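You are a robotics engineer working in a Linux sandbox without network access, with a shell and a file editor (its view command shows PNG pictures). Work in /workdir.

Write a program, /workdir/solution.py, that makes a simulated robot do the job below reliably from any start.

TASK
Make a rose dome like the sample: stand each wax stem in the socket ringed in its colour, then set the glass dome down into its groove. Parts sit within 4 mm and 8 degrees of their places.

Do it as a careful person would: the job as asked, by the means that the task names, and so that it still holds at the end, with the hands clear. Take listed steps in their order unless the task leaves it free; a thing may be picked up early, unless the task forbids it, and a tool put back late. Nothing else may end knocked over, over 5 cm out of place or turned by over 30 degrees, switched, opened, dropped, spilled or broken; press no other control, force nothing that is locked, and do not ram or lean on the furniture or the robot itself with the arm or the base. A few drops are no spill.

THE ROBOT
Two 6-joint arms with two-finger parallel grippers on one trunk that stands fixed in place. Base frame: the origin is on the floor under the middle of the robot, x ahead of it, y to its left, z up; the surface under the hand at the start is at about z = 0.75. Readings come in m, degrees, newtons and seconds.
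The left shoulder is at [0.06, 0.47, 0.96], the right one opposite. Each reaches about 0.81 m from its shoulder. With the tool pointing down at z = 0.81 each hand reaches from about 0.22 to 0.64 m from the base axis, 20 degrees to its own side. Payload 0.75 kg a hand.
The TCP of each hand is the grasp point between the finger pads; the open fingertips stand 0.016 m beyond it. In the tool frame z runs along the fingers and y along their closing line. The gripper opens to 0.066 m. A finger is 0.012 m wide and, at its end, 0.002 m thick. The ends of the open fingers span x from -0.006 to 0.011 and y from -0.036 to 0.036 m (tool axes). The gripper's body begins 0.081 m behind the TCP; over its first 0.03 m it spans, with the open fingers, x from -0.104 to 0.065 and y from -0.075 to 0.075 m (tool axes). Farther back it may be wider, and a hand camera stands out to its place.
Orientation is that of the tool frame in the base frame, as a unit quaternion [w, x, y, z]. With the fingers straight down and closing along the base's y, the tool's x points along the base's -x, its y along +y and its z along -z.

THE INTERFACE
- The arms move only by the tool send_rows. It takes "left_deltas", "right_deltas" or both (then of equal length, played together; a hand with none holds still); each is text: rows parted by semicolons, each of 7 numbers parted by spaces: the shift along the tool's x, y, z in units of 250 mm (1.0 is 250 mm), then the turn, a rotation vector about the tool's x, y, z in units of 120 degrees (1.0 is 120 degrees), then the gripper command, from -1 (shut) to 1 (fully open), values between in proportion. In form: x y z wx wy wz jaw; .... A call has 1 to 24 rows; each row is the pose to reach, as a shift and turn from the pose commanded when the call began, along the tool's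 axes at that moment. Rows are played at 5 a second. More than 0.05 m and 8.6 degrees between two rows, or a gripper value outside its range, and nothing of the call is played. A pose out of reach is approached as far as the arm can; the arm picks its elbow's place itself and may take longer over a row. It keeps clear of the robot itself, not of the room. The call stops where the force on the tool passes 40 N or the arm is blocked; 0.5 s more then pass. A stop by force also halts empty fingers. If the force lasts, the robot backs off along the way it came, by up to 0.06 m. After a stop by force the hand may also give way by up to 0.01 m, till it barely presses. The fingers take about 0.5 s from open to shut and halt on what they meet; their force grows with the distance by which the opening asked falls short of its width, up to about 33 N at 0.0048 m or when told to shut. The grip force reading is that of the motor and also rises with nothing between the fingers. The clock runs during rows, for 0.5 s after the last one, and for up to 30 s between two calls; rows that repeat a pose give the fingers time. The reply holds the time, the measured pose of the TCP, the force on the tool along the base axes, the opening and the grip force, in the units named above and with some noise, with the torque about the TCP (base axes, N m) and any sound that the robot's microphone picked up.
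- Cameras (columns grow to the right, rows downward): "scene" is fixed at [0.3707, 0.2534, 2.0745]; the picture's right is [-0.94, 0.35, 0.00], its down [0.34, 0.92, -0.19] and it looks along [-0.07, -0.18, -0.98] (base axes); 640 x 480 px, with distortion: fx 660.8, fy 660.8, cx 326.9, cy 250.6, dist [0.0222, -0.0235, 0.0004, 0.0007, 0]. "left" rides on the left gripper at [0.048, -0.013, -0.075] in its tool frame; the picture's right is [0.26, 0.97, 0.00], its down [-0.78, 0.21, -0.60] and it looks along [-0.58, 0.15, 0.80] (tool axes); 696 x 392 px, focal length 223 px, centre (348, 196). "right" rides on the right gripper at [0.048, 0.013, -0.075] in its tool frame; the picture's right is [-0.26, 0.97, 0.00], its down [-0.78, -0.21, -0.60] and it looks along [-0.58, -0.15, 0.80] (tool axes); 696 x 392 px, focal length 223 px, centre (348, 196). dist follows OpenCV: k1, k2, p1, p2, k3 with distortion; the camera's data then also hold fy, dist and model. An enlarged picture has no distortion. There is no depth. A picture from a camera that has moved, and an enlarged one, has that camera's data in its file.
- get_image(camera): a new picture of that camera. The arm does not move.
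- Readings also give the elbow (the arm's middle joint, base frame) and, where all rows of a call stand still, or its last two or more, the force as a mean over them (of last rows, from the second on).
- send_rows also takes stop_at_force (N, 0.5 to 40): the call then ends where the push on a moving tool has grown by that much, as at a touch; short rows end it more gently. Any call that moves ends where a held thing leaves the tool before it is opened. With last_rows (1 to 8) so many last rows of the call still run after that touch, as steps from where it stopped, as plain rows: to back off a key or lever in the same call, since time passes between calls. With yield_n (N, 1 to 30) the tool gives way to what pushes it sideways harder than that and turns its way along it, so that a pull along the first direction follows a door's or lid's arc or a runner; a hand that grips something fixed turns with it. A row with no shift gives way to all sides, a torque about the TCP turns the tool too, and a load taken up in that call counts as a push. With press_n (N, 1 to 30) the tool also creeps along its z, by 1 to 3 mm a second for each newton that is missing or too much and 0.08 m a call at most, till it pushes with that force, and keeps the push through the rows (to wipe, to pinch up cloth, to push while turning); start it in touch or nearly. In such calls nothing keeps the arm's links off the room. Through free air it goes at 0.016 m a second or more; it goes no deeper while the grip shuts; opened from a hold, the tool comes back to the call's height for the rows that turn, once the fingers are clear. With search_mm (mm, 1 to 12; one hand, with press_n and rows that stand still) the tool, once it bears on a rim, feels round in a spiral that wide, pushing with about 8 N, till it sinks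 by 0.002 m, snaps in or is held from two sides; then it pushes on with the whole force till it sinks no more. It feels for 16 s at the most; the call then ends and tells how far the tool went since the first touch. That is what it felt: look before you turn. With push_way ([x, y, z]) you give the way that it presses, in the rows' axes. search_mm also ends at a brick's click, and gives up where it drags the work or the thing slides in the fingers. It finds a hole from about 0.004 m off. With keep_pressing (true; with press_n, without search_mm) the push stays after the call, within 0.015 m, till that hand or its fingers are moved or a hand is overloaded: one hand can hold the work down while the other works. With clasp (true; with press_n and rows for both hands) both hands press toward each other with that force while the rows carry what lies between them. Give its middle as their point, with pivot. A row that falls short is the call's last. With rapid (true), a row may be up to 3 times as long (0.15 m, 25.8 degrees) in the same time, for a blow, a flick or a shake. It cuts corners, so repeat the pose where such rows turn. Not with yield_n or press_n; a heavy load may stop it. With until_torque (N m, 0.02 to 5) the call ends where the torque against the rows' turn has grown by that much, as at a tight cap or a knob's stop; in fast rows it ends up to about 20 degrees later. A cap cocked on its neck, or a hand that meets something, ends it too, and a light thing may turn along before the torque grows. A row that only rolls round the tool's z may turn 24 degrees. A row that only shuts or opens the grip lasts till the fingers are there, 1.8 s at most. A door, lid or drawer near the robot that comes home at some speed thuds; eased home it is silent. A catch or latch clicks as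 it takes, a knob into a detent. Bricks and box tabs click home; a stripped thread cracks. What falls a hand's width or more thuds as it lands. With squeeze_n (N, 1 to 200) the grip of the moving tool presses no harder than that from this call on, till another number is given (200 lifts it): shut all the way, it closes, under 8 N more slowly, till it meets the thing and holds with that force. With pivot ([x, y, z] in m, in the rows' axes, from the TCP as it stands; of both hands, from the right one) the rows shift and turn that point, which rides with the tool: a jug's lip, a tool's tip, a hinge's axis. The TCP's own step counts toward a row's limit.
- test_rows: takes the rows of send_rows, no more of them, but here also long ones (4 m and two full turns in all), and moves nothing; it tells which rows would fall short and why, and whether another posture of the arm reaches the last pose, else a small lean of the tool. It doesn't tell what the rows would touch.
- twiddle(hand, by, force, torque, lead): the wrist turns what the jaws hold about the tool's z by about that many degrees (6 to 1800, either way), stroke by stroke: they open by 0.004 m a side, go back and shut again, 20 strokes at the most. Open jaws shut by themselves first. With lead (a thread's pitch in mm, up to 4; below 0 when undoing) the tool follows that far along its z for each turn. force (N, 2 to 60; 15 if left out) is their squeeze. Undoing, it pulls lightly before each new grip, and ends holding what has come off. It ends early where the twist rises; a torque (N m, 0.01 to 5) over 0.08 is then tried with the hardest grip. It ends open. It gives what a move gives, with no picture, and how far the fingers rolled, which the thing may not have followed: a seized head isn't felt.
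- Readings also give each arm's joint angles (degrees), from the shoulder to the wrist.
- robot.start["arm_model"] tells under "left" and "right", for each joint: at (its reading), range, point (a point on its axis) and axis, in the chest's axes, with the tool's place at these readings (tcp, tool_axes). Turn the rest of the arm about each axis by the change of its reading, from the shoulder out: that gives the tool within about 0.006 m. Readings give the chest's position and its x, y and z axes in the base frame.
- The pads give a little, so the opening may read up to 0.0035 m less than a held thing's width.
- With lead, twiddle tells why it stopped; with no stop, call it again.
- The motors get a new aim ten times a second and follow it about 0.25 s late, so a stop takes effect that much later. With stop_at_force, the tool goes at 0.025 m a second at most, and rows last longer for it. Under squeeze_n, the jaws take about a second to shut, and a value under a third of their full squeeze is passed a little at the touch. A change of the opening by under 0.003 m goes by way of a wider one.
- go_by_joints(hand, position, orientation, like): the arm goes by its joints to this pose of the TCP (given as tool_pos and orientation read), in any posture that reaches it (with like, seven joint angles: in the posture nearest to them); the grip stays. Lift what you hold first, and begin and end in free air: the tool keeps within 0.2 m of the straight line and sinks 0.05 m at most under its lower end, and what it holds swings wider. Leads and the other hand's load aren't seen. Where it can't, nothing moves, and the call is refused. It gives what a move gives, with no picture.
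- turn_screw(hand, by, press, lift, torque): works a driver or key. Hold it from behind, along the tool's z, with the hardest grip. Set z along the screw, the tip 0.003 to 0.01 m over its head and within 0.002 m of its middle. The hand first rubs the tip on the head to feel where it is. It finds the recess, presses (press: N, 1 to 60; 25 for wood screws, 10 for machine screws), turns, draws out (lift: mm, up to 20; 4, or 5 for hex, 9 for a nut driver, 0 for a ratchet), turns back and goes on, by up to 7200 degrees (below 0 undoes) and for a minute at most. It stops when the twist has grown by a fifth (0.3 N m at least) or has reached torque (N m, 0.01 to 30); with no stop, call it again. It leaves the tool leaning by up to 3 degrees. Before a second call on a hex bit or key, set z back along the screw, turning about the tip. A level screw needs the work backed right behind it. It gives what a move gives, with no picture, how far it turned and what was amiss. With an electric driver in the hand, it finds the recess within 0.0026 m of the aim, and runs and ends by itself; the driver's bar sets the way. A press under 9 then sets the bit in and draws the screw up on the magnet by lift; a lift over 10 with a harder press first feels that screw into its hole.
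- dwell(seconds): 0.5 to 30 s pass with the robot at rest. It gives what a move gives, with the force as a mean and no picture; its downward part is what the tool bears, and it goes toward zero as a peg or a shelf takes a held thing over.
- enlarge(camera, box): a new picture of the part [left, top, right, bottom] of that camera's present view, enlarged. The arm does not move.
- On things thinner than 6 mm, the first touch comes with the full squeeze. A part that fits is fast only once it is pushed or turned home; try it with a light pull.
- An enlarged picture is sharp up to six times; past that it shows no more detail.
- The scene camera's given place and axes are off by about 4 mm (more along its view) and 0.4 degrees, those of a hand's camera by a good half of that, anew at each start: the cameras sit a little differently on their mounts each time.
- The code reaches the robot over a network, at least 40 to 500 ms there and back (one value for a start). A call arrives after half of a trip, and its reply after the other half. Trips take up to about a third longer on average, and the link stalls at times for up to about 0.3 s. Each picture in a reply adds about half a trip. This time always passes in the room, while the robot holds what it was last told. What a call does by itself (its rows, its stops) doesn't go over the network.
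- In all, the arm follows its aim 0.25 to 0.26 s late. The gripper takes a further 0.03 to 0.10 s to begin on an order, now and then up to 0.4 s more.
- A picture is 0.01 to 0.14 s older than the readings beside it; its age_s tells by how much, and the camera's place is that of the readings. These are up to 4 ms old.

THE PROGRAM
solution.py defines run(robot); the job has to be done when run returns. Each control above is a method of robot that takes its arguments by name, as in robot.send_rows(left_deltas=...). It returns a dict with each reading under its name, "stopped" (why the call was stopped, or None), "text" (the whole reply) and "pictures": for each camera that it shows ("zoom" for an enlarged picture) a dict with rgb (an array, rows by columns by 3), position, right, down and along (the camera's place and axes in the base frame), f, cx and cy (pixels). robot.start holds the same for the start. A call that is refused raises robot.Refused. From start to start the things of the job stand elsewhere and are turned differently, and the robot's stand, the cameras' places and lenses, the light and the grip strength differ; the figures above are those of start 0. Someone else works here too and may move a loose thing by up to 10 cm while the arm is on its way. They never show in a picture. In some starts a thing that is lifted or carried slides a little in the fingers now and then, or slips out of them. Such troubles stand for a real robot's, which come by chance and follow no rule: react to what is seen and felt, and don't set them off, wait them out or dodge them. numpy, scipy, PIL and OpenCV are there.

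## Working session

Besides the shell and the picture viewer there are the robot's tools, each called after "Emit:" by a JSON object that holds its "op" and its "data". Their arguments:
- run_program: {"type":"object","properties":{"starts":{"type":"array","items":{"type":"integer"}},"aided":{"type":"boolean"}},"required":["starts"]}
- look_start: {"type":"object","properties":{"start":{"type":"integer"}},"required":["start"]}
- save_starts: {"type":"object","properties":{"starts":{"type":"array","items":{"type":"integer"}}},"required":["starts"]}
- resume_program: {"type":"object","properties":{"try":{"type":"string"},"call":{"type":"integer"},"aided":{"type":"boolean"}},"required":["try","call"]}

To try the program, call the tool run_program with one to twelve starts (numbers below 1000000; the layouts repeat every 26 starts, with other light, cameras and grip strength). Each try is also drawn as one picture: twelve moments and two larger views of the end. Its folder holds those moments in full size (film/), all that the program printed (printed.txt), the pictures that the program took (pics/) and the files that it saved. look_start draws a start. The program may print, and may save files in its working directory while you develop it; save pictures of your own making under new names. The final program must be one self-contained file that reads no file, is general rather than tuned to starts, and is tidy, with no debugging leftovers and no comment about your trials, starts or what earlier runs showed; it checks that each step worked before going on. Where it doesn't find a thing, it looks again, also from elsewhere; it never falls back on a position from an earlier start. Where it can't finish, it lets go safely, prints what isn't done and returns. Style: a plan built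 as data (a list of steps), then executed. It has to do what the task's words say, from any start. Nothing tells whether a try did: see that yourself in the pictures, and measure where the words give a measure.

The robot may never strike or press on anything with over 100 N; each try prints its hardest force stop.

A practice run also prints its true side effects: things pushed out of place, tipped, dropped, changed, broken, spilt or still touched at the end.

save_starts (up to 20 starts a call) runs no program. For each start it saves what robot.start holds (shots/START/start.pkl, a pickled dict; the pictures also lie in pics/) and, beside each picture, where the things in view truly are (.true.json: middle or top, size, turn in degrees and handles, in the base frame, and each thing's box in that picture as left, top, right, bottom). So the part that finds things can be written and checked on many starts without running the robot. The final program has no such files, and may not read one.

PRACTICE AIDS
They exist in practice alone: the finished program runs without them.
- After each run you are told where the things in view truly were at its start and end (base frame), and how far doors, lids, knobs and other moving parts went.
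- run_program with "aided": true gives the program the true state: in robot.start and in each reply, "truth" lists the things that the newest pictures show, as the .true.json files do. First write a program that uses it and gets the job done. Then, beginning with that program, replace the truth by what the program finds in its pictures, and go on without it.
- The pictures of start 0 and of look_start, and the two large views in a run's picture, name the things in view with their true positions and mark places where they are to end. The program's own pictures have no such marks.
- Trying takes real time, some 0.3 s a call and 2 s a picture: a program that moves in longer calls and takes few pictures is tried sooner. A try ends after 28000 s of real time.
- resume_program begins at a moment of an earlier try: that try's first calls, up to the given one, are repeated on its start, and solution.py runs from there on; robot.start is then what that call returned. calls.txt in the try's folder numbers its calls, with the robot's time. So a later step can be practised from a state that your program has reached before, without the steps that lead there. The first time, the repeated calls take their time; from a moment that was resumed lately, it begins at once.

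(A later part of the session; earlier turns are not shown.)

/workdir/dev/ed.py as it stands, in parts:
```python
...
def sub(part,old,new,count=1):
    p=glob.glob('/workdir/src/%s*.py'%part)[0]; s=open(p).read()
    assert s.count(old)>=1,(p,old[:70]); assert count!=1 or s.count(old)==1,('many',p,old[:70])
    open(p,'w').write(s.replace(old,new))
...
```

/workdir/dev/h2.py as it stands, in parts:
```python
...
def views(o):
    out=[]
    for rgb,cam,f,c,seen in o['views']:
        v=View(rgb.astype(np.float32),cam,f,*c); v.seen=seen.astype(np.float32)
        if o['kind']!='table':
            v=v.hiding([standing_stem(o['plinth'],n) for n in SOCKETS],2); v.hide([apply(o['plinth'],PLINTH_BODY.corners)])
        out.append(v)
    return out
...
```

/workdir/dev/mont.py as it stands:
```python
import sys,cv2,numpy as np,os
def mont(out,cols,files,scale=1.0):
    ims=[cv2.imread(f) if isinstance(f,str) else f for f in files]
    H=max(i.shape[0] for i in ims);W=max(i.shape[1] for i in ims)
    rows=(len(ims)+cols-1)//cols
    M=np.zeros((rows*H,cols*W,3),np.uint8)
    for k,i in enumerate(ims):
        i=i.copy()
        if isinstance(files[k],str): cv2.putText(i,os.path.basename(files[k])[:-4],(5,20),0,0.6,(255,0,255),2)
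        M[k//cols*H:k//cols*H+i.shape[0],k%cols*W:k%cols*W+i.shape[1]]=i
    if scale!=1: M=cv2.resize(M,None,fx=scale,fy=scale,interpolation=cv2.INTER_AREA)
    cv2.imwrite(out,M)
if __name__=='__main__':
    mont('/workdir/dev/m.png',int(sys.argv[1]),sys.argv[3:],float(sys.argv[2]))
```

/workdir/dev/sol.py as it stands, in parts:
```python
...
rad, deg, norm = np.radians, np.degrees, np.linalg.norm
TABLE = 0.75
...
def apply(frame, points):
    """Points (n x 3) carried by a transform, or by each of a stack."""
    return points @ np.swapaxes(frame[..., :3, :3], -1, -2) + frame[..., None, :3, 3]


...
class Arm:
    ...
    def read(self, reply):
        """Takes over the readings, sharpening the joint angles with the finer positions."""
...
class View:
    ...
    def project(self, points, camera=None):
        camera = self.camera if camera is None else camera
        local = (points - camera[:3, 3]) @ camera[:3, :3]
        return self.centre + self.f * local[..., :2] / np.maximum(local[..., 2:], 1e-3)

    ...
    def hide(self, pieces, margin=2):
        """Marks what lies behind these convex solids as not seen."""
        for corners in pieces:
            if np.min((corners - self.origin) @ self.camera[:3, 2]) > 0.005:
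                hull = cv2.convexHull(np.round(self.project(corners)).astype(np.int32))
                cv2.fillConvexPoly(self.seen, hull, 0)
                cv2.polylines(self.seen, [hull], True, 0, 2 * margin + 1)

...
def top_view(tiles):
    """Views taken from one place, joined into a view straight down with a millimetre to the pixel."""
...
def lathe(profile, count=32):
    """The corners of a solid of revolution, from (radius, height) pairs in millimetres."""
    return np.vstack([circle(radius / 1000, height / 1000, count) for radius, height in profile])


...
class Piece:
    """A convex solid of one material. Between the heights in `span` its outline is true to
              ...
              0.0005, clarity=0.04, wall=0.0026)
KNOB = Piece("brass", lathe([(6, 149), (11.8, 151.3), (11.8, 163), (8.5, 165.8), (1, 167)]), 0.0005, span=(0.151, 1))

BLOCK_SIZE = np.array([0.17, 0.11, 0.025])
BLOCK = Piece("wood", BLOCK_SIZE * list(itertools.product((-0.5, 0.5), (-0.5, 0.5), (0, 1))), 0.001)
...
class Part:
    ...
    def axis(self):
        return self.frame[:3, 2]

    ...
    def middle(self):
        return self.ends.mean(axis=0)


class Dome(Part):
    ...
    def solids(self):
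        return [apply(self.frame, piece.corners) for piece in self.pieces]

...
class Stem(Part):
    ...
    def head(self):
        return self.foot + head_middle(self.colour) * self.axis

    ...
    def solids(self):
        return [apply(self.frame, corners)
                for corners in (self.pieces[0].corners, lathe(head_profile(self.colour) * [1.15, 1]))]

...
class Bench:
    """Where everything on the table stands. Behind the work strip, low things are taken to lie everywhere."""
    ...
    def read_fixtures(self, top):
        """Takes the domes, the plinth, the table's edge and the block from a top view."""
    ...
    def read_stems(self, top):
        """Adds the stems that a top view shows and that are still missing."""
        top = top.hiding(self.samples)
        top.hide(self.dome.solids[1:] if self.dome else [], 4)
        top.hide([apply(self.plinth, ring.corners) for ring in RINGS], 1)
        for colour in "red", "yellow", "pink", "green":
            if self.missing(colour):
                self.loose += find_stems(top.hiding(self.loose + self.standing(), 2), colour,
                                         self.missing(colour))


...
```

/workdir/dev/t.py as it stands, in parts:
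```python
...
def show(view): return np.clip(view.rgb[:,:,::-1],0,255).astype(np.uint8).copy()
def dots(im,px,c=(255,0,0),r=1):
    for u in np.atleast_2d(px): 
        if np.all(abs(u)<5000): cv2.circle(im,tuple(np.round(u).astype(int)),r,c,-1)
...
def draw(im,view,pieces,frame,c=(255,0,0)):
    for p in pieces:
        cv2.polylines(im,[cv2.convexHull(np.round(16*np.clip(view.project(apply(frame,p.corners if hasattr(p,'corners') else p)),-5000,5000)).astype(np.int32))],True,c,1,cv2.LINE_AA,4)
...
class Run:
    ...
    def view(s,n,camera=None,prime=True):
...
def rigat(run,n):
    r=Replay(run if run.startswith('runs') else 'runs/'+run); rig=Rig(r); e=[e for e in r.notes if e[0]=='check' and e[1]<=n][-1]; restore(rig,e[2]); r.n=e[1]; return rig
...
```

```bash
cd /workdir; cat src/30_view.py; cat dev/t.py dev/ed.py dev/build.py dev/hook.py
```

```text
# ---------------------------------------------------------------- pictures

class View:
    """A picture with its camera's pose. `field(name)` tells, from 0 to 1, how much each
    pixel looks like that material."""

    def __init__(self, rgb, camera, f, cx, cy):
        self.rgb, self.camera, self.f, self.centre = rgb, camera, f, np.array([cx, cy]) - 0.5
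        self.seen = np.ones(rgb.shape[:2], np.float32)
        self.fields = {}

    @property
    def origin(self):
        return self.camera[:3, 3]

    def project(self, points, camera=None):
        camera = self.camera if camera is None else camera
        local = (points - camera[:3, 3]) @ camera[:3, :3]
        return self.centre + self.f * local[..., :2] / np.maximum(local[..., 2:], 1e-3)

    def rays(self, pixels):
        flat = (np.asarray(pixels, float) - self.centre) / self.f
        return unit(flat @ self.camera[:3, :2].T + self.camera[:3, 2])

    def on_level(self, pixels, height):
        rays = self.rays(pixels)
        return self.origin + rays * ((height - self.origin[2]) / rays[..., 2])[..., None]

    def scale(self, point):
        """Pixels per metre at a point."""
        return self.f / max((point - self.origin) @ self.camera[:3, 2], 0.02)

    def around(self, pixel, half):
        """The square part of this view around a pixel."""
        left, top = np.maximum(np.round(pixel).astype(int) - half, 0)
        return View(self.rgb[top:top + 2 * half, left:left + 2 * half], self.camera, self.f,
                    *(self.centre + 0.5 - [left, top]))

    def field(self, name, blur=0.0):
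        key = name, round(blur, 1)
        if key not in self.fields:
            self.fields[key] = (cv2.GaussianBlur(self.field(name), (0, 0), key[1]) if key[1]
                                else self.material(name).astype(np.float32))
        return self.fields[key]

    def material(self, name):
        image = cv2.GaussianBlur(self.rgb, (0, 0), 0.7)
        light = image.max(axis=2)
        red, green, blue = np.moveaxis(np.log(image + 8), 2, 0)
        rg, gb = red - green, green - blue
        return {
            "green": lambda: ramp(rg, -0.02, -0.17) * ramp(gb, 0.05, 0.2) * ramp(light, 8, 18),
            "red": lambda: ramp(rg, 0.55, 0.85) * ramp(gb, 0.9, 0.6),
            "yellow": lambda: (ramp(gb, 0.55, 0.8) * ramp(rg, 0.6, 0.45) * ramp(rg, -0.05, 0.05)
                               * ramp(light, 50, 90)),
            "pink": lambda: (ramp(rg, 0.15, 0.3) * ramp(gb, 0.1, 0.0) * ramp(rg, 1.0, 0.8)
                             * ramp(light, 70, 120)),
            "gold": lambda: ramp(gb, 0.5, 0.9) * ramp(rg, 0.0, 0.1),
            "brass": lambda: ramp(gb, 0.05, 0.5),
            "wood": lambda: ramp(gb, 0.15, 0.3) * ramp(rg, 0.05, 0.12) * ramp(light, 90, 120),
            "brown": lambda: ramp(rg + gb, 0.05, 0.22) * ramp(rg, 0, 0.07) * ramp(light, 160, 120),
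            "shade": lambda: -red,
            "glass": lambda: -blue,
        }[name]()

    def hide(self, pieces, margin=2):
        """Marks what lies behind these convex solids as not seen."""
        for corners in pieces:
            if np.min((corners - self.origin) @ self.camera[:3, 2]) > 0.005:
                hull = cv2.convexHull(np.round(self.project(corners)).astype(np.int32))
                cv2.fillConvexPoly(self.seen, hull, 0)
                cv2.polylines(self.seen, [hull], True, 0, 2 * margin + 1)

    def hiding(self, parts, margin=4):
        """A copy of the view in which these parts are hidden."""
        view = copy(self)
        view.seen = self.seen.copy()
        view.hide([solid for part in parts for solid in part.solids], margin)
        return view

    def find_edges(self, name, pixels, outward, reach, walls):
        """Along each outward normal, where the material ends, and how clearly. A wall of glass
        shows as two faint steps, `walls` pixels apart, of which the outer may go either way."""
        steps = np.arange(-reach - 3, reach + 3.01, 0.5)
        track = pixels[:, None] + outward[:, None] * steps[:, None]
        kernel = -np.arange(-6, 7) * np.exp(-np.arange(-6, 7) ** 2 / 18)
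        kernel = (kernel / kernel[:6].sum()).astype(np.float32)
        drop = cv2.filter2D(sample(self.field(name), track), -1, kernel[None])
        if walls.any():
            inner = sample(self.field(name), track - (walls[:, None] * outward)[:, None])
            inner = cv2.filter2D(inner, -1, kernel[None])
            faint = cv2.dilate(np.maximum(abs(drop), abs(inner)), np.ones((1, 15), np.uint8)) < 0.5
            drop = faint * (0.12 * np.tanh(np.maximum(drop, -0.5 * drop) / 0.15) + 0.15 * np.tanh(inner / 0.15))
        drop *= cv2.erode(sample(self.seen, track), np.ones((1, 11), np.uint8))
        drop, steps = drop[:, 5:-5], steps[5:-5]
        best = np.argmax((drop * (1 - 0.3 * (steps / reach) ** 2))[:, 1:-1], axis=1) + 1
        before, peak, after = (drop[np.arange(len(best)), best + k] for k in (-1, 0, 1))
        fine = np.clip(0.5 * (before - after) / np.minimum(before - 2 * peak + after, -1e-6), -1, 1)
        return pixels + outward * (steps[best] + 0.5 * fine)[:, None], peak


def sample(image, pixels):
    """Bilinear values of an image; zero outside it."""
    flat = pixels.reshape(-1, 2).astype(np.float32)
    table = np.resize(flat, (len(flat) // 1024 + 1, 1024, 2))
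    return cv2.remap(image, table, None, cv2.INTER_LINEAR).ravel()[:len(flat)].reshape(pixels.shape[:-1])


def outline(view, corners, spacing):
    """Points along the outline of a convex solid in a view, and their outward normals there."""
    pixels = view.project(corners)
    order = cv2.convexHull(pixels.astype(np.float32), returnPoints=False).ravel()
    ends = np.roll(order, -1)
    sides = pixels[ends] - pixels[order]
    run = np.concatenate([[0], np.cumsum(norm(sides, axis=1))])
    at = np.linspace(0, run[-1], int(np.clip(run[-1] / spacing, 16, 400)), endpoint=False)
    side = np.searchsorted(run, at, side="right") - 1
    share = ((at - run[side]) / (run[side + 1] - run[side]))[:, None]
    points = corners[order[side]] * (1 - share) + corners[ends[side]] * share
    normals = unit(sides[side][:, ::-1] * [1, -1])
    return points, normals * np.sign(np.sum((view.project(points) - pixels.mean(0)) * normals))


def best_shift(view, marks, reach):
    """The shift in the picture, within `reach` pixels, that best lays weighted marks on their
    materials; marks are (material, pixels, weight)."""
    reach = int(reach)
    total = np.zeros((2 * reach + 1, 2 * reach + 1), np.float32)
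    for name, pixels, weight in marks:
        padded = np.pad(view.field(name, 1.5), 2 * reach + 1)
        for u, v in np.round(pixels).astype(int) + reach + 1:
            window = padded[max(v, 0):max(v + 2 * reach + 1, 0), max(u, 0):max(u + 2 * reach + 1, 0)]
            if window.shape == total.shape:
                total += weight / len(pixels) * window
    row, column = np.unravel_index(np.argmax(total), total.shape)
    return np.array([column, row]) - reach, total[row, column]


def solve(residuals, count, rounds=6):
    """Robust least squares over unknowns that each have a unit Gaussian prior. Gives the
    unknowns and the residuals."""
    x = np.zeros(count)
    for index in range(rounds):
        gap = residuals(x)
        if index % 2 == 0:
            slopes = np.stack([(residuals(x + 1e-4 * e) - gap) / 1e-4 for e in np.eye(count)], axis=1)
        width = max(1.5, 2 * np.median(abs(gap))) if len(gap) else 1
        weighted = slopes.T / (1 + (gap / width) ** 2)
        stiffness = weighted @ slopes + np.eye(count)
        x = x - np.linalg.solve(stiffness, weighted @ gap + x)
    return x, residuals(x)


class Eyes:
    """Takes pictures, balances their colours and gives them their calibrated poses."""

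    def __init__(self, robot, arms):
        self.robot, self.arms = robot, arms
        picture = robot.start["pictures"]["scene"]
        axes = np.stack([picture["right"], picture["down"], picture["along"]], axis=1)
        self.scene_pose = pose(rot(rotvec(axes)), picture["position"])
        self.scene_lens = picture["f"], picture["cx"], picture["cy"], picture["rgb"].shape[1::-1]
        self.whites = {name: [] for name in ("scene", *arms)}

    def pose_and_lens(self, name):
        if name == "scene":
            return self.scene_pose, self.scene_lens
        return self.arms[name].tip @ self.arms[name].eye, HAND_LENS

    def balance(self, name, view):
        """Scales a view's colours so that the table top is a light grey."""
        rows, columns = np.nonzero(view.seen[::4, ::4])
        ahead = view.on_level(4 * np.stack([columns, rows], axis=1), TABLE)[:, 0] > 0.33
        pixels = view.rgb[4 * rows[ahead], 4 * columns[ahead]]
        light = pixels.max(axis=1)
        pale = pixels[(pixels.min(axis=1) > 0.72 * light) & (light > 110)]
        gain = 1.0
        if len(pale) > 1000:
            gain = 200 / np.median(pale[:, 1])
            pale = pale[pale.max(axis=1) < 250]
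        if len(pale) > 1000:
            self.whites[name].append(np.median(pale / pale[:, 1:2], axis=0))
        view.rgb *= gain / np.median(self.whites[name] or [np.ones(3)], axis=0)

    def crop(self, name, box):
        """An enlarged view of a box in a camera's picture."""
        picture = self.robot.enlarge(camera=name, box=[int(round(x)) for x in box])["pictures"]["zoom"]
        view = View(picture["rgb"].astype(np.float32), self.pose_and_lens(name)[0],
                    picture["f"], picture["cx"], picture["cy"])
        for arm in self.arms.values():
            view.hide([apply(arm.tip, piece) for piece in finger_solids(arm.opening)])
        self.balance(name, view)
        return view

    def look(self, name, points, margin):
        """The closest view that holds these points with a margin around them."""
        self.arms[name].rest()
        camera, (f, cx, cy, size) = self.pose_and_lens(name)
        local = apply(inverse(camera), np.atleast_2d(points))
        depth = np.maximum(local[:, 2:], 0.02)
        pixels, pad = [cx, cy] + f * local[:, :2] / depth, f * margin / depth
        low, high = np.clip([(pixels - pad).min(0), (pixels + pad).max(0)], 0, size)
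        half = np.clip(np.max((high - low) / size), 1 / 6, 1) * np.array(size) / 2
        middle = np.clip((low + high) / 2, half, size - half)
        return self.crop(name, [*(middle - half), *(middle + half)])

    def tiles(self, name):
        """The whole picture of a camera as four enlarged views."""
        for arm in self.arms.values():
            arm.rest()
        size = np.array(self.pose_and_lens(name)[1][3])
        return [self.crop(name, [*(size * corner), *(size * np.add(corner, 0.525))])
                for corner in itertools.product((0, 0.475), repeat=2)]


MAP_CORNER, MAP_SIZE, MAP_LEVEL = np.array([0.85, 0.65]), (1200, 720), TABLE + 0.008


def top_view(tiles):
    """Views taken from one place, joined into a view straight down with a millimetre to the pixel."""
    origin = tiles[0].origin
    camera = pose([[0, -1, 0], [-1, 0, 0], [0, 0, -1]], origin)
    centre = 1000 * (MAP_CORNER - origin[:2])[::-1]
    view = View(np.zeros(MAP_SIZE[::-1] + (3,), np.float32), camera,
                1000 * (origin[2] - MAP_LEVEL), *centre)
    view.seen[:] = 0
    ground = view.on_level(np.stack(np.meshgrid(*map(np.arange, MAP_SIZE)), axis=-1), MAP_LEVEL)
    layers = []
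    for tile in tiles:
        source = tile.project(ground).astype(np.float32)
        layers.append((cv2.remap(tile.seen, source, None, cv2.INTER_LINEAR) > 0.999,
                       cv2.remap(tile.rgb, source, None, cv2.INTER_LINEAR)))
    for covered, rgb in sorted(layers, key=lambda layer: -layer[0].sum()):
        shared, new = covered & (view.seen > 0), covered & (view.seen == 0)
        gain = np.median((view.rgb[shared] + 1) / (rgb[shared] + 1)) if shared.sum() > 200 else 1
        view.rgb[new], view.seen[new] = gain * rgb[new], 1
    return view
import sys,glob,json,pickle,os
sys.path.insert(0,'/workdir/dev')
exec(''.join(open(p).read() for p in sorted(glob.glob('/workdir/src/*.py'))))
from mont import mont
np.set_printoptions(precision=4,suppress=True,linewidth=200)
def loadlog(run):
    LOG,NOTES=pickle.load(open(f'{run}/log.pkl','rb')); return LOG,NOTES
def rgbof(f): return cv2.imread(f)[:,:,::-1].copy()
class Replay:
    class Refused(Exception): pass
    def __init__(s,run):
        s.run=run; s.log,s.notes=loadlog(run); s.log=[e for e in s.log if not isinstance(e[2],str)]; s.n=0
        nums=sorted({int(os.path.basename(f).split('_')[0]) for f in glob.glob(f'{run}/pics/*.png')})
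        s.num=dict(zip([i for i,e in enumerate(s.log) if e[2]['pictures']],nums)); s.start=s.get(0)
    def get(s,n):
        r=s.log[n][2]
        for c,p in r['pictures'].items(): p['rgb']=rgbof(f'{s.run}/pics/{s.num[n]:03d}_{c}.png')
        return r
    def __getattr__(s,name):
        def call(**kw):
            s.n+=1; assert s.log[s.n][0]==name,(s.n,name,s.log[s.n][0]); return s.get(s.n)
        return call
def show(view): return np.clip(view.rgb[:,:,::-1],0,255).astype(np.uint8).copy()
def dots(im,px,c=(255,0,0),r=1):
    for u in np.atleast_2d(px): 
        if np.all(abs(u)<5000): cv2.circle(im,tuple(np.round(u).astype(int)),r,c,-1)
NAMES={'red':'red wax rose stem','pink':'pink wax rose stem','yellow':'yellow wax rose stem','green':'green leaf sprig'}
def true(truth,name): return [t for t in truth if name in t['name']]
def draw(im,view,pieces,frame,c=(255,0,0)):
    for p in pieces:
        cv2.polylines(im,[cv2.convexHull(np.round(16*np.clip(view.project(apply(frame,p.corners if hasattr(p,'corners') else p)),-5000,5000)).astype(np.int32))],True,c,1,cv2.LINE_AA,4)
def shot_truth(n): return sum((json.load(open(f))['things'] for f in sorted(glob.glob(f'/workdir/shots/{n%26}/pics/*.true.json'))),[])
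class Run:
    def __init__(s,run):
        if not run.startswith('runs'): run='runs/'+run
        s.r=r=Replay(run); s.notes=r.notes; s.log=r.log; s.views={e[1]:e for e in s.notes if e[0]=='view'}; s.fits=[e for e in s.notes if e[0]=='fit']
        s.eyes=Eyes.__new__(Eyes); s.eyes.whites={k:[] for k in('scene','left','right')}; s.cache={}; s.primed=set()
    def view(s,n,camera=None,prime=True):
        _,_,name,cam,a=s.views[n]
        if prime and name not in s.primed:
            s.primed.add(name)
            for m in [m for m in s.views if s.views[m][2]==name][:6]: s.view(m,prime=False)
        p=s.r.get(n)['pictures']['zoom']; v=View(p.pop('rgb').astype(np.float32),cam if camera is None else camera,p['f'],p['cx'],p['cy']); v.n=n; v.name=name
        if a is not None:
            if not isinstance(a,dict): a={name:a}
            for b in a.values(): v.hide([apply(b[0],piece) for piece in finger_solids(b[1])])
            if name in a: v.tip,v.opening,v.q=a[name]
        s.eyes.balance(name,v); return v
    def fitims(s,e,guess=False):
        out=[]
        for k,(n,cam) in enumerate(e[1]):
            v=s.view(n,cam); im=show(v); P=[p['corners'] for p in e[2]]
            if guess: draw(im,v,P,e[3],(0,200,255))
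            draw(im,v,P,e[4])
            if hasattr(v,'tip'): draw(im,v,finger_solids(v.opening),v.tip,(0,0,255))
            cv2.putText(im,'%d %s %s'%(n,v.name,np.round(e[5][k],2)),(5,18),0,.55,(255,0,255),2); out.append(im)
        return out
    def lastfits(s,material=None):
        d={}
        for e in s.fits:
            if material is None or e[2][-1]['material'] in material: d[(tuple(n for n,_ in e[1]),len(e[2])>3)]=e
        return list(d.values())
def rectify(v,frame,half,lo,hi,k,pieces=(),step=5):
    ax=frame[:3,2]; ac=unit(np.cross(ax,frame[:3,3]+ax*(lo+hi)/2000-v.origin))
    X,Z=np.meshgrid(np.arange(-half*k,half*k)/k,hi-np.arange((hi-lo)*k)/k)
    src=v.project(frame[:3,3]+(X[...,None]*ac+Z[...,None]*ax)/1000).astype(np.float32)
    im=show(v); draw(im,v,pieces,frame); im=cv2.remap(im,src,None,cv2.INTER_CUBIC)
    for z in range(lo//step*step,hi+1,step):
        y=int((hi-z)*k); cv2.putText(im,str(z),(0,y+4),0,.35,(255,0,255),1)
        for x in range(-half//step*step,half+1,step): cv2.circle(im,(int((x+half)*k),y),1,(0,0,255),-1)
    return im

def restore(rig,d):
    b=rig.bench; vars(b).update(d['bench']); b.loose=[Stem(*x) for x in b.loose]; b.samples=[Dome(f) for f in b.samples]; b.dome=None if b.dome is None else Dome(b.dome)
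    for a,x in zip(rig.arms,d['arms']):
        vars(a).update(x); h=x['held']; a.held=h and (Stem(**h) if 'colour' in h else Dome(**h))
    vars(rig.eyes).update(d['eyes']); vars(rig).update(d['rig'])
def rigat(run,n):
    r=Replay(run if run.startswith('runs') else 'runs/'+run); rig=Rig(r); e=[e for e in r.notes if e[0]=='check' and e[1]<=n][-1]; restore(rig,e[2]); r.n=e[1]; return rig
_h=open('/workdir/dev/hook.py').read(); exec(_h[_h.index('def _hold'):_h.index('def _wrap')])
import glob
def sub(part,old,new,count=1):
    p=glob.glob('/workdir/src/%s*.py'%part)[0]; s=open(p).read()
    assert s.count(old)>=1,(p,old[:70]); assert count!=1 or s.count(old)==1,('many',p,old[:70])
    open(p,'w').write(s.replace(old,new))
def cut(part,start,end,new):
    p=glob.glob('/workdir/src/%s*.py'%part)[0]; s=open(p).read()
    assert s.count(start)==1,(p,start,s.count(start)); i=s.index(start); j=len(s) if end is None else s.index(end,i+1)
    open(p,'w').write(s[:i]+new+s[j:])
import sys,glob
parts=sorted(glob.glob('/workdir/src/*.py'))
src=''.join(open(p).read() for p in parts)
open('/workdir/dev/sol.py','w').write(src)
src+=''.join('\n'+open(p).read() for p in sys.argv[1:])
compile(src,'solution.py','exec')
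open('/workdir/solution.py','w').write(src.rstrip()+'\n'); print(len(src.splitlines()),'lines')


# ---- dev hook
import pickle as _pk, time as _tm, traceback as _tb, copy as _cp
np.set_printoptions(precision=1, suppress=True, linewidth=250)
LOG=[]; NOTES=[]
class _Spy:
    def __init__(s,robot):
        s._r=robot; s.Refused=robot.Refused; s.start=robot.start; s.n=0; s.truth=robot.start.get('truth'); s.t=0; s.last=None
        LOG.append(('start',{},s._strip(robot.start)))
    def _strip(s,r):
        r=dict(r); r['pictures']={c:{k:v for k,v in p.items() if k!='rgb'} for c,p in r.get('pictures',{}).items()}; return r
    def __getattr__(s,name):
        def call(**kw):
            try: r=getattr(s._r,name)(**kw)
            except s.Refused as e:
                LOG.append((name,kw,'refused: '+str(e))); _say('REFUSED',name,e); raise
            s.n+=1; s.t=r.get('t',s.t); s.last=r
            if r.get('truth'): s.truth=r['truth']
            for k in r:
                if 'sound' in k or 'hear' in k or 'short' in k: _say('SOUND',k,r[k])
            if r.get('stopped'): _say('STOPPED',r['stopped'])
            LOG.append((name,kw,s._strip(r))); return r
        return call
_TRACE=open('trace.txt','w')
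def _say(*a): print('[%d %.0f]'%(SPY.n,SPY.t),*[str(x).replace('\n','') for x in a],file=_TRACE,flush=True)
_crop=Eyes.crop
def _crop2(self,name,box):
    v=_crop(self,name,box); v.n=SPY.n
    NOTES.append(('view',SPY.n,name,v.camera.copy(),{k:(a.tip,a.opening,a.q) for k,a in self.arms.items()})); return v
Eyes.crop=_crop2
_fit=fit_outline
def fit_outline(views,pieces,guess,*a,**k):
    f=_fit(views,pieces,guess,*a,**k)
    if all(hasattr(v,'n') for v in views): NOTES.append(('fit',[(v.n,v.camera.copy()) for v in views],[vars(p) for p in pieces],guess,f.frame,f.support,a,k))
    return f
def checkpoint(rig,tag=''):
    b=rig.bench; d=dict(vars(b)); d['loose']=[(s.frame,s.colour) for s in b.loose]; d['samples']=[s.frame for s in b.samples]; d['dome']=b.dome and b.dome.frame
    NOTES.append(('check',SPY.n,_cp.deepcopy(dict(bench=d,arms=[{k:(v if k!='held' else v and vars(v)) for k,v in vars(a).items() if k not in('robot','grip')} for a in rig.arms],eyes={k:v for k,v in vars(rig.eyes).items() if k not in('robot','arms')},rig={k:v for k,v in vars(rig).items() if k not in('arms','eyes','bench','robot')})),tag))
def _hold(h):
    h=h.frame; a=h[:3,2]; lean=deg(np.arctan2(-a[0],-a[2])); s=-h[0,3]/(a[0] or 1e-9)
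    return 'lean %.0f place %.1f bite %.1f y %.1f'%(lean,1000*s,-1000*(h[2,3]+s*a[2]),1000*(h[1,3]+s*a[1]))
def describe(g):
    if g is None: return 'none'
    return '%s %s %s cost %.2f open %.0f %s roll %.0f q %s'%(g.part.name,'direct' if g.direct else 'CARRY',g.arm.name+(' HEAD' if g.squeeze<50 else ''),g.cost,1000*g.opening,_hold(g.held),deg(np.arcsin(g.tip[2,1])),deg(g.posture).round().astype(int))
def _wrap(owner,name,before=None,after=None):
    g=globals(); f=g.get(name) if owner is None else getattr(owner,name,None)
    if f is None: return
    def w(*a,**k):
        try: before and before(*a,**k)
        except Exception as e: _say('HOOK',name,repr(e))
        r=f(*a,**k)
        try: after and after(r,*a,**k)
        except Exception as e: _say('HOOK',name,repr(e))
        return r
    w.__name__=name
    if owner is None: g[name]=w
    else: setattr(owner,name,w)
def _near(rig,arm):
    p=arm.carried; c=[rig.bench.socket(n) for n in SOCKETS] if isinstance(p,Stem) else [rig.bench.plinth[:3,3]]
    return 'foot %s tilt %s'%(1000*min((p.foot-x for x in c),key=norm),deg(p.axis[:2]))
def _mk(tag): return lambda rig,*a,**k:(checkpoint(rig,tag),_say(tag.upper(),*[x for x in a if isinstance(x,str)]))
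for _n in 'plant','cover','clear_hands','put_dome_back','dome_is_seated','check_stems','set_dome_aside','fetch_dome','lower_dome','lay_down','set_dome_down','unconfirmed','locate': _wrap(None,_n,_mk(_n))
def _keep(r,rig,*a):
    global RIG; RIG=rig
_wrap(Rig,'__init__',None,_keep)
_wrap(Setback,'__init__',lambda e,*a:_say('  setback:',*a))
_wrap(None,'survey',None,lambda r,rig:_say('survey',1000*rig.bench.plinth[:2,3],'dome',rig.bench.dome and 1000*rig.bench.dome.foot[:2],[(s.colour[0],*(1000*s.middle[:2]).astype(int).tolist()) for s in rig.bench.loose]))
_wrap(Arm,'calibrate',None,lambda r,arm,s,p:len(s)>=10 and _say('cal',arm.name,1000*r))
_wrap(None,'planting_order',None,lambda r,rig:_say('order',r))
_wrap(None,'pick',lambda rig,g,*a:(checkpoint(rig,'pick'),_say(' pick',describe(g))),lambda r,rig,g,*a:_say('  held',_hold(g.arm.held),g.arm.opening))
for _c in Stem,Dome: _wrap(_c,'measure',None,lambda f,p,v,*a:_say('   measure',p.name,'d',1000*(f.frame[:3,3]-p.foot),'%.1f'%deg(angle_between(f.frame[:3,2],p.axis)),'z %.1f'%(1000*(f.frame[2,3]-TABLE)),f.support.ravel()))
_wrap(Rig,'sight_plinth',None,lambda r,rig,arm,reach,tilt=0:tilt or _say('    plinth',arm.name,1000*(r-rig.bench.plinth)[:3,3],'%.1f'%deg(rotvec(r[:3,:3]@rig.bench.plinth[:3,:3].T)[2]),[e for e in NOTES[-10:] if e[0]=='fit' and e[4] is r][0][5][0]))
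_wrap(None,'sight_held',None,lambda r,rig,arm,*a,**k:_say('  sighted',r,_hold(arm.held),_near(rig,arm)))
for _n in 'glide','settle': _wrap(Arm,_n,None,lambda r,arm,t,*a,_n=_n,**k:_say('     ',_n,1000*(arm.tip-t)[:3,3],_near(RIG,arm) if arm.held and norm((arm.carried.foot-RIG.bench.plinth[:3,3])[:2])<.035 else ''))
_wrap(None,'stands_in_socket',None,lambda r,b,s,*a:_say('  stands',s,r))
_wrap(None,'sink',None,lambda r,*a:_say('  sink',r))
def _last(frame):
    e=[e for e in NOTES[-14:] if e[0]=='fit' and e[4] is frame]; NOTES.extend(e[:1])
_wrap(None,'fit_plinth',None,lambda r,*a:_last(r[0]))
_wrap(Dome,'measure',None,lambda r,*a:_last(r.frame))
_wrap(None,'sight_held',lambda rig,*a:checkpoint(rig,'sight'))
_run=run
def run(robot):
    global SPY
    SPY=_Spy(robot); t=_tm.time(); c=_tm.process_time()
    try: _run(SPY)
    except Exception: _say(_tb.format_exc().replace('\n',' | ')); print(_tb.format_exc()[-300:])
    finally:
        _pk.dump((LOG,NOTES),open('log.pkl','wb')); print('real %.0f s, cpu %.0f s'%(_tm.time()-t,_tm.process_time()-c))
```

```bash
cd /workdir; grep -n "survey\|setback\|PLANT\|SET_DOME" runs/030_start109/trace.txt | head -20; grep -n "survey" runs/031_start110/trace.txt | head -5; cat > dev/b1.py <<'E'
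exec(open('/workdir/dev/t.py').read())
R=Run('030_start109')
print([(n,e[2]) for n,e in R.views.items()][:40])
E
OMP_NUM_THREADS=1 python3 dev/b1.py
```

```text
3:[27 1043] survey [406.   19.4] dome [ 408.4 -158.2] [('y', 493, -326)]
17:[43 1064] PLANT yellow rose
18:[69 1095] survey [405.5  19.8] dome [ 408.4 -158.2] [('y', 493, -325)]
19:[69 1095] SET_DOME_ASIDE
31:[90 1158] SET_DOME_DOWN
34:[121 1199] survey [406.5  19.5] dome [ 470.4 -153.4] [('y', 579, -319)]
62:[128 1230]   setback: the yellow stem is not where it was seen
65:[156 1265] survey [406.4  19.1] dome [ 470.4 -153.4] [('y', 578, -319)]
79:[170 1284] PLANT yellow rose
80:[194 1312] survey [405.4  19.4] dome [ 470.4 -153.4] [('y', 577, -319)]
108:[200 1340]   setback: the yellow stem is not where it was seen
111:[228 1374] survey [405.3  19.3] dome [ 470.4 -153.4] [('y', 577, -319)]
125:[242 1393] PLANT yellow rose
126:[266 1421] survey [405.9  20.1] dome [ 470.4 -153.4] [('y', 579, -317)]
154:[272 1453]   setback: the yellow stem is not where it was seen
157:[300 1488] survey [404.6  20.2] dome [ 470.4 -153.4] [('y', 579, -321)]
171:[314 1507] PLANT yellow rose
172:[338 1536] survey [405.8  20. ] dome [ 470.4 -153.4] [('y', 575, -319)]
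200:[344 1564]   setback: the yellow stem is not where it was seen
203:[372 1599] survey [405.8  19.6] dome [ 470.4 -153.4] [('y', 579, -318)]
3:[11 1157] survey [395.7 -28.1] dome [ 375.7 -193.6] [('y', 261, 182)]
18:[37 1188] survey [395.7 -28.1] dome [ 375.7 -193.6] [('y', 261, 182)]
31:[72 1251] survey [395.7 -28.1] dome [ 375.7 -193.6] [('y', 342, 352)]
72:[143 1362] survey [395.8 -27.9] dome [ 375.7 -193.6] []
[(8, 'scene'), (9, 'scene'), (10, 'scene'), (11, 'scene'), (15, 'left'), (16, 'left'), (17, 'left'), (18, 'left'), (23, 'left'), (24, 'left'), (25, 'left'), (26, 'left'), (31, 'left'), (33, 'left'), (41, 'right'), (43, 'right'), (50, 'scene'), (51, 'scene'), (52, 'scene'), (53, 'scene'), (57, 'left'), (58, 'left'), (59, 'left'), (60, 'left'), (65, 'left'), (66, 'left'), (67, 'left'), (68, 'left'), (74, 'right'), (78, 'right'), (83, 'right'), (102, 'scene'), (103, 'scene'), (104, 'scene'), (105, 'scene'), (109, 'left'), (110, 'left'), (111, 'left'), (112, 'left'), (117, 'left')]
```

```bash
cd /workdir; cat > dev/b1.py <<'E'
exec(open('/workdir/dev/t.py').read())
R=Run('030_start109')
ims=[]
for first,pt in (23,(493,-326)),(117,(579,-319)):
    top=top_view([R.view(n) for n in range(first,first+4)])
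    rig=rigat('030_start109',first+30)
    b=rig.bench
    im=show(top)
    for d in b.samples+[b.dome]: draw(im,top,d.pieces,d.frame)
    dots(im,top.project(np.array([pt[0]/1000,pt[1]/1000,TABLE+.02])),(0,0,255),3)
    ims.append(im)
cv2.imwrite('dev/m.png',np.vstack(ims))
E
OMP_NUM_THREADS=1 python3 dev/b1.py
```

```text
Traceback (most recent call last):
  File "/workdir/dev/b1.py", line 6, in <module>
    rig=rigat('030_start109',first+30)
  File "<string>", line 79, in rigat
  File "<string>", line 1238, in __init__
  File "<string>", line 591, in __init__
KeyError: 'scene'
```

View /workdir/dev/m.png

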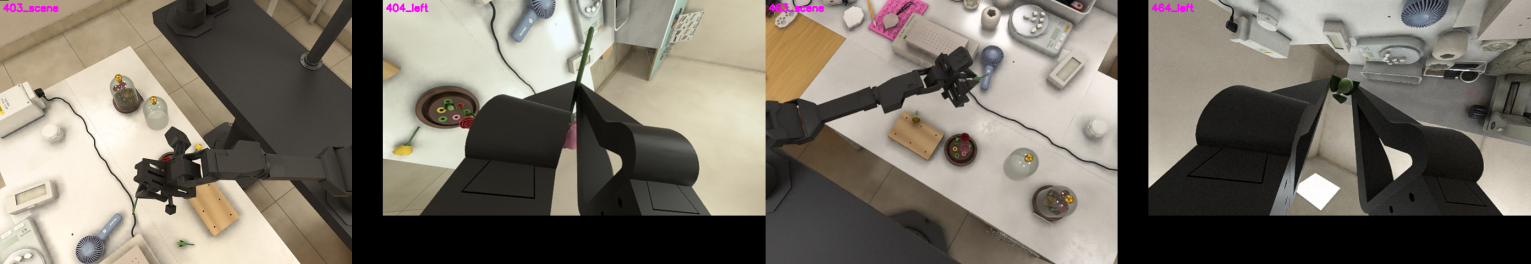

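```bash
cd /workdir; cat > dev/b1.py <<'E'
exec(open('/workdir/dev/t.py').read())
R=Run('030_start109')
ims=[]
for first,pt in (23,(493,-326)),(117,(579,-319)):
    top=top_view([R.view(n) for n in range(first,first+4)])
    d=[e for e in R.notes if e[0]=='check' and e[1]>=first][0][2]['bench']
    im=show(top)
    for f in d['samples']+[d['dome']]: draw(im,top,Dome.pieces,f)
    dots(im,top.project(np.array([pt[0]/1000,pt[1]/1000,TABLE+.02])),(0,0,255),3)
    ims.append(im)
cv2.imwrite('dev/m.png',np.vstack(ims))
E
OMP_NUM_THREADS=1 python3 dev/b1.py
```

```text
(no output)
```

View /workdir/dev/m.png

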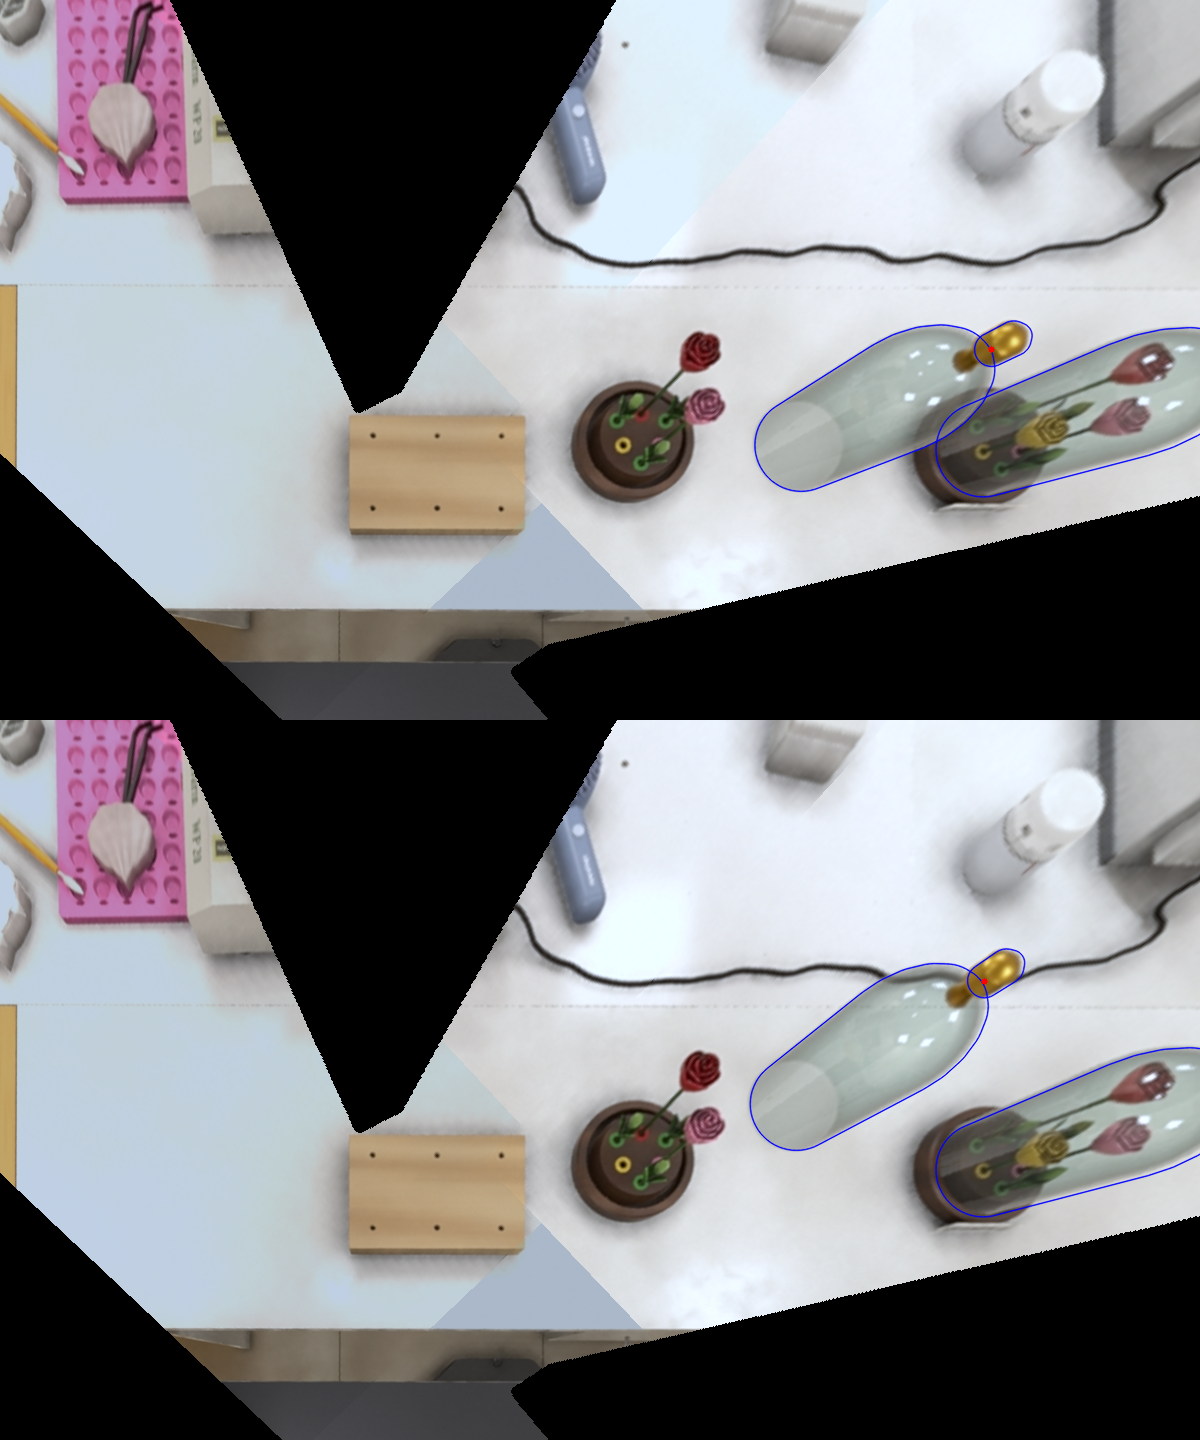

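```bash
cd /workdir; cat > dev/e.py <<'E'
exec(open('/workdir/dev/ed.py').read())
sub('40','''KNOB = Piece("brass", lathe([(6, 149), (11.8, 151.3), (11.8, 163), (8.5, 165.8), (1, 167)]), 0.0005, span=(0.151, 1))
''','''KNOB = Piece("brass", lathe([(6, 149), (11.8, 151.3), (11.8, 163), (8.5, 165.8), (1, 167)]), 0.0005, span=(0.151, 1))
KNOB_AND_NECK = lathe([(12, 135), (12, 167)])
''')
sub('50','''        top.hide(self.dome.solids[1:] if self.dome else [], 4)
''','''        top.hide([apply(dome.frame, KNOB_AND_NECK) for dome in (self.dome, *self.samples) if dome], 4)
''')
E
python3 dev/e.py
cat > dev/b2.py <<'E'
exec(open('/workdir/dev/t.py').read())
# replay stem finding on every top view of a run, asking for one more of each colour than is missing
import sys
_scores={}
for run in sys.argv[1:]:
    R=Run(run); ns=sorted(R.views); groups=[]
    for n in ns:
        if all(n+k in R.views and R.views[n+k][2]==R.views[n][2] for k in range(4)) and (not groups or n>groups[-1]+3):
            if R.log[n][1]['box'][:2]==[0,0] and R.log[n+3][1]['box'][0]>100: groups.append(n)
    checks=[e for e in R.notes if e[0]=='check']
    print(run,len(groups))
    for first in groups:
        c=[e for e in checks if e[1]>=first+3]
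        if not c: continue
        d=c[0][2]['bench']
        top=top_view([R.view(n) for n in range(first,first+4)])
        b=Bench(); vars(b).update(d); old=[Stem(*x) for x in d['loose']]; b.loose=[]; b.dome=None; b.samples=[Dome(f) for f in b.samples]
        b.read_fixtures(top); b.read_stems(top)
        odd=[s for s in b.loose if not s.is_lying or not any(o.colour==s.colour and norm(o.middle-s.middle)<0.02 for o in old)]
        if odd or R.views[first][2]!='scene': print('  ',first,R.views[first][2],len(b.loose),[(s.colour,(1000*s.middle[:2]).astype(int).tolist(),round(deg(np.arcsin(s.axis[2])))) for s in odd],flush=True)
E
(OMP_NUM_THREADS=1 python3 dev/b2.py 030_start109 031_start110 027_start100 027_start101 027_start108 027_start109 > /tmp/o1 2>&1 &
OMP_NUM_THREADS=1 python3 dev/b2.py 027_start110 027_start112 027_start113 027_start114 027_start115 027_start116 027_start117 027_start118 > /tmp/o2 2>&1; wait); cat /tmp/o1 /tmp/o2
```

```text
030_start109 39
   15 left 0 []
   23 left 1 [('yellow', [473, -289], 45)]
   57 left 0 []
   65 left 1 [('yellow', [472, -288], 45)]
   109 left 0 []
   117 left 1 []
   144 left 0 []
   152 left 1 []
   182 left 0 []
   190 left 1 []
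   216 left 0 []
   224 left 1 []
   254 left 0 []
   262 left 1 []
   288 left 0 []
   296 left 1 []
   326 left 0 []
   334 left 1 []
   360 left 0 []
   368 left 1 []
   398 left 0 []
   406 left 1 []
   433 left 0 []
   441 left 1 []
   473 left 0 []
   481 left 1 []
031_start110 4
   8 scene 1 [('yellow', [261, 182], -90)]
   34 scene 1 [('yellow', [261, 182], -90)]
027_start100 13
027_start101 13
027_start108 13
027_start109 14
027_start110 12
027_start112 69
   498 left 1 []
   506 left 1 []
   514 right 0 []
   562 left 1 []
   570 left 2 []
   578 right 0 []
   658 left 1 []
   666 left 1 []
   674 right 0 []
   766 left 0 []
   774 left 0 []
   782 right 0 []
   832 left 0 []
   840 left 0 []
   848 right 0 []
   866 left 0 []
   874 left 0 []
   882 right 0 []
   896 left 0 []
   904 left 0 []
   912 right 0 []
   952 left 0 []
   960 left 0 []
   968 right 0 []
   982 left 0 []
   990 left 0 []
   998 right 0 []
   1038 left 0 []
   1046 left 0 []
   1054 right 0 []
   1068 left 0 []
   1076 left 0 []
   1084 right 0 []
   1136 left 0 []
   1144 left 0 []
   1152 right 0 []
   1166 left 0 []
   1174 left 0 []
   1182 right 0 []
   1224 left 0 []
   1232 left 0 []
   1240 right 0 []
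   1254 left 0 []
   1262 left 0 []
   1270 right 0 []
027_start113 11
027_start114 13
027_start115 11
027_start116 13
027_start117 15
027_start118 12Traceback (most recent call last):
  File "/workdir/dev/e.py", line 6, in <module>
    sub('50','''        top.hide(self.dome.solids[1:] if self.dome else [], 4)
    ~~~^^^^^^^^^^^^^^^^^^^^^^^^^^^^^^^^^^^^^^^^^^^^^^^^^^^^^^^^^^^^^^^^^^^^^^^
    ''','''        top.hide([apply(dome.frame, KNOB_AND_NECK) for dome in (self.dome, *self.samples) if dome], 4)
    ^^^^^^^^^^^^^^^^^^^^^^^^^^^^^^^^^^^^^^^^^^^^^^^^^^^^^^^^^^^^^^^^^^^^^^^^^^^^^^^^^^^^^^^^^^^^^^^^^^^^^^^^^^^^^
    ''')
    ^^^^
  File "<string>", line 4, in sub
AssertionError: ('/workdir/src/50_survey.py', '        top.hide(self.dome.solids[1:] if self.dome else [], 4)\n')
```

```bash
cd /workdir; cat > dev/e.py <<'E'
exec(open('/workdir/dev/ed.py').read())
sub('60','''        top.hide(self.dome.solids[1:] if self.dome else [], 4)
''','''        top.hide([apply(dome.frame, KNOB_AND_NECK) for dome in (self.dome, *self.samples) if dome], 4)
''')
E
python3 dev/e.py
cat > dev/b3.py <<'E'
exec(open('/workdir/dev/t.py').read())
# false finds: after the true stems are read, look for one more of each colour
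import sys
for run in sys.argv[1:]:
    R=Run(run); ns=sorted(R.views); groups=[]
    for n in ns:
        if all(n+k in R.views and R.views[n+k][2]==R.views[n][2] for k in range(4)) and (not groups or n>groups[-1]+3):
            if R.log[n][1]['box'][:2]==[0,0] and R.log[n+3][1]['box'][0]>100: groups.append(n)
    checks=[e for e in R.notes if e[0]=='check']
    print(run,len(groups))
    for first in groups[:26]:
        c=[e for e in checks if e[1]>=first+3]
        if not c: continue
        d=c[0][2]['bench']
        top=top_view([R.view(n) for n in range(first,first+4)])
        b=Bench(); vars(b).update(d); old=[Stem(*x) for x in d['loose']]; b.loose=[]; b.dome=None; b.samples=[Dome(f) for f in b.samples]
        if R.views[first][2]!='scene': b.loose=old if '030' not in run else []; b.dome=None if d['dome'] is None else Dome(d['dome'])
        b.read_fixtures(top); b.read_stems(top); k=len(b.loose)*('030' not in run)
        b.missing=lambda c:1
        b.read_stems(top)
        odd=b.loose[k:]
        if odd: print('  ',first,R.views[first][2],k,[(s.colour,(1000*s.head[:2]).astype(int).tolist(),round(deg(np.arcsin(s.axis[2])))) for s in odd],'plinth',(1000*b.plinth[:2,3]).astype(int),len(b.planted),flush=True)
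E
(OMP_NUM_THREADS=1 python3 dev/b3.py 030_start109 031_start110 027_start100 027_start101 027_start108 027_start109 027_start110 > /tmp/o1 2>&1 &
OMP_NUM_THREADS=1 python3 dev/b3.py  027_start112 027_start113 027_start114 027_start115 027_start116 027_start117 027_start118 > /tmp/o2 2>&1; wait); cat /tmp/o1 /tmp/o2
```

```text
030_start109 39
031_start110 4
027_start100 13
027_start101 13
027_start108 13
027_start109 14
027_start110 12
027_start112 69
027_start113 11
027_start114 13
027_start115 11
027_start116 13
027_start117 15
027_start118 12
```

```bash
cd /workdir; cat dev/a6.py; cat dev/k7.py; (OMP_NUM_THREADS=1 timeout 560 python3 dev/a6.py 027_start100 027_start101 027_start108 027_start113 > /tmp/o1 2>&1 & OMP_NUM_THREADS=1 timeout 560 python3 dev/k7.py 0 5 8 13 > /tmp/o2 2>&1; wait); tail -30 /tmp/o1; tail -50 /tmp/o2
```

```text
# replay sight_held at the checkpoints with the present code, compare to the log
exec(open('/workdir/dev/t.py').read())
import re
np.set_printoptions(precision=1)
_m=Stem.measure
def m(s,*a):
    global F; F=_m(s,*a); return F
Stem.measure=m
for run in sys.argv[1:]:
    r=Replay('runs/'+run); R=Run(run); out=''
    T=open(f'runs/{run}/trace.txt').read()
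    for e in [e for e in r.notes if e[0]=='check' and e[3]=='sight']:
        rig=rigat(run,e[1]); arm=[a for a in rig.arms if a.held][0]
        if isinstance(arm.held,Dome): continue
        arm.grip=Grip(0,0,0,arm,None,0,STALK_WIDTHS); before=arm.held.foot
        try: ok=sight_held(rig,arm,*((0.003,0.08) if arm.carried.foot[2]<.795 else (0.005,0.015/arm.held.length)))
        except Exception as x: out+=' EXC'; continue
        n=rig.eyes.robot.n; o=re.search(r'\[%d \d+\]    measure .*? d \[(.*?)\].*\[(.*?)\]'%n,T)
        d=1000*arm.tip[:3,:3]@((inverse(arm.tip)@F.frame)[:3,3]-before); d0=np.array(o.group(1).split(),float)
        if norm(d-d0)>0.6 or not ok: out+='\n  %d %s old %s [%s] new %s %s'%(n,arm.held.colour,d0,o.group(2),d,F.support.ravel())
        else: out+='.'
    print(run,out,flush=True)
# symbolic dry run of the whole planting sequence
exec(open('/workdir/dev/t.py').read())
import time, copy as cp
np.set_printoptions(precision=0)
B=pickle.load(open('/tmp/benches.pkl','rb'))
def rigof(run):
    if run in B:
        rig=Rig(Replay(run)); restore(rig,cp.deepcopy(B[run])); return rig
    r=Replay(run); n=[e[1] for e in r.notes if e[0]=='check' and e[3]=='plant'][0]; return rigat(run,n)
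RUNS={int(r.split('start')[1])%26:r for r in list(B)+['runs/020_start%d'%k for k in(36,41,45,46,49,51)]}
def locate(*a): pass
def dry(rig):
    b=rig.bench; rig.setbacks=0; line=''
    for name in planting_order(rig):
        line+=' |'+name[:3]
        for _ in range(6):
            try: p=next_part(rig,name); g=None if isinstance(p,Dome) else located_grip(rig,p,name)
            except Setback as e: return line+' FAIL '+str(e)
            if g is None:
                b.dome=Dome(pose(position=spare_place(rig))); line+=' DOME'; continue
            line+=' %s%s%s%.1f'%('' if g.direct else 'C'+g.part.colour[0].upper()+':','H' if g.squeeze<50 else '',g.arm.name[0],g.cost)
            b.remove(g.part)
            if g.direct: b.planted.add(name); break
            r=laying(rig,g,g.held,resting_places(rig,g.part,b.free_socket(g.part.colour,name))); s=replace(g.held,frame=r.tip@g.held.frame)
            b.loose.append(Stem(axis_frame(s.foot*LEVEL+.752*UP,s.axis),s.colour))
        else: return line+' LOOP'
    return line
if __name__=='__main__':
  for k in map(int,sys.argv[1:]):
    t=time.time(); print('%2d'%k,dry(rigof(RUNS[k])),'%.0fs'%(time.time()-t),flush=True)
027_start100 ......
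  362 pink old [-18.5  17.5  -5.4] [0.1 0.  0.5 0. ] new [-14.7  15.4   9.7] [1.  1.  1.  0.8]
  373 pink old [-5.7  5.9 -8.6] [0.  0.  0.6 0. ] new [-14.4  14.6  10.7] [0.9 0.8 0.9 0.6]
  386 pink old [-3.8  4.6 -6.4] [0.  0.  0.6 0. ] new [-25.3  24.6  32.8] [0.  0.6 0.  0.8].......
027_start101 ............
  596 yellow old [ 0.2 -0.7 -0.4] [0.2 0.6 0.6 0. ] new [-8.3 19.9 15.9] [0. 0. 0. 0.]
027_start108 ..............
  634 yellow old [ 2.4 -3.8  5.6] [0.  0.3 0.6 0. ] new [-8.  10.5  5.7] [0.  0.  0.8 0. ]
027_start113 ............
  543 yellow old [ 0.6 -1.1 -0.3] [0.2 1.  0.  0. ] new [-7.6 18.6 12.9] [0. 0. 0. 0.]
 0  |lef r1.0 |rig r1.1 |red l1.7 |pin l0.0 |fro l1.0 |yel CY:l4.1 l1.7 94s
 5  |lef l1.4 |rig r2.3 |red l0.6 |pin l2.1 |fro CG:Hl4.5 l1.1 |yel l1.4 70s
 8  |lef l1.3 |rig l2.0 |red l1.0 |pin l0.0 |fro DOME CG:r5.1 r1.0 |yel l1.2 100s
13  |lef l1.4 |rig CG:r2.6 r1.0 |fro CG:l2.5 l1.0 |pin CP:l3.7 r0.0 |red r1.6 |yel l3.3 174s
```

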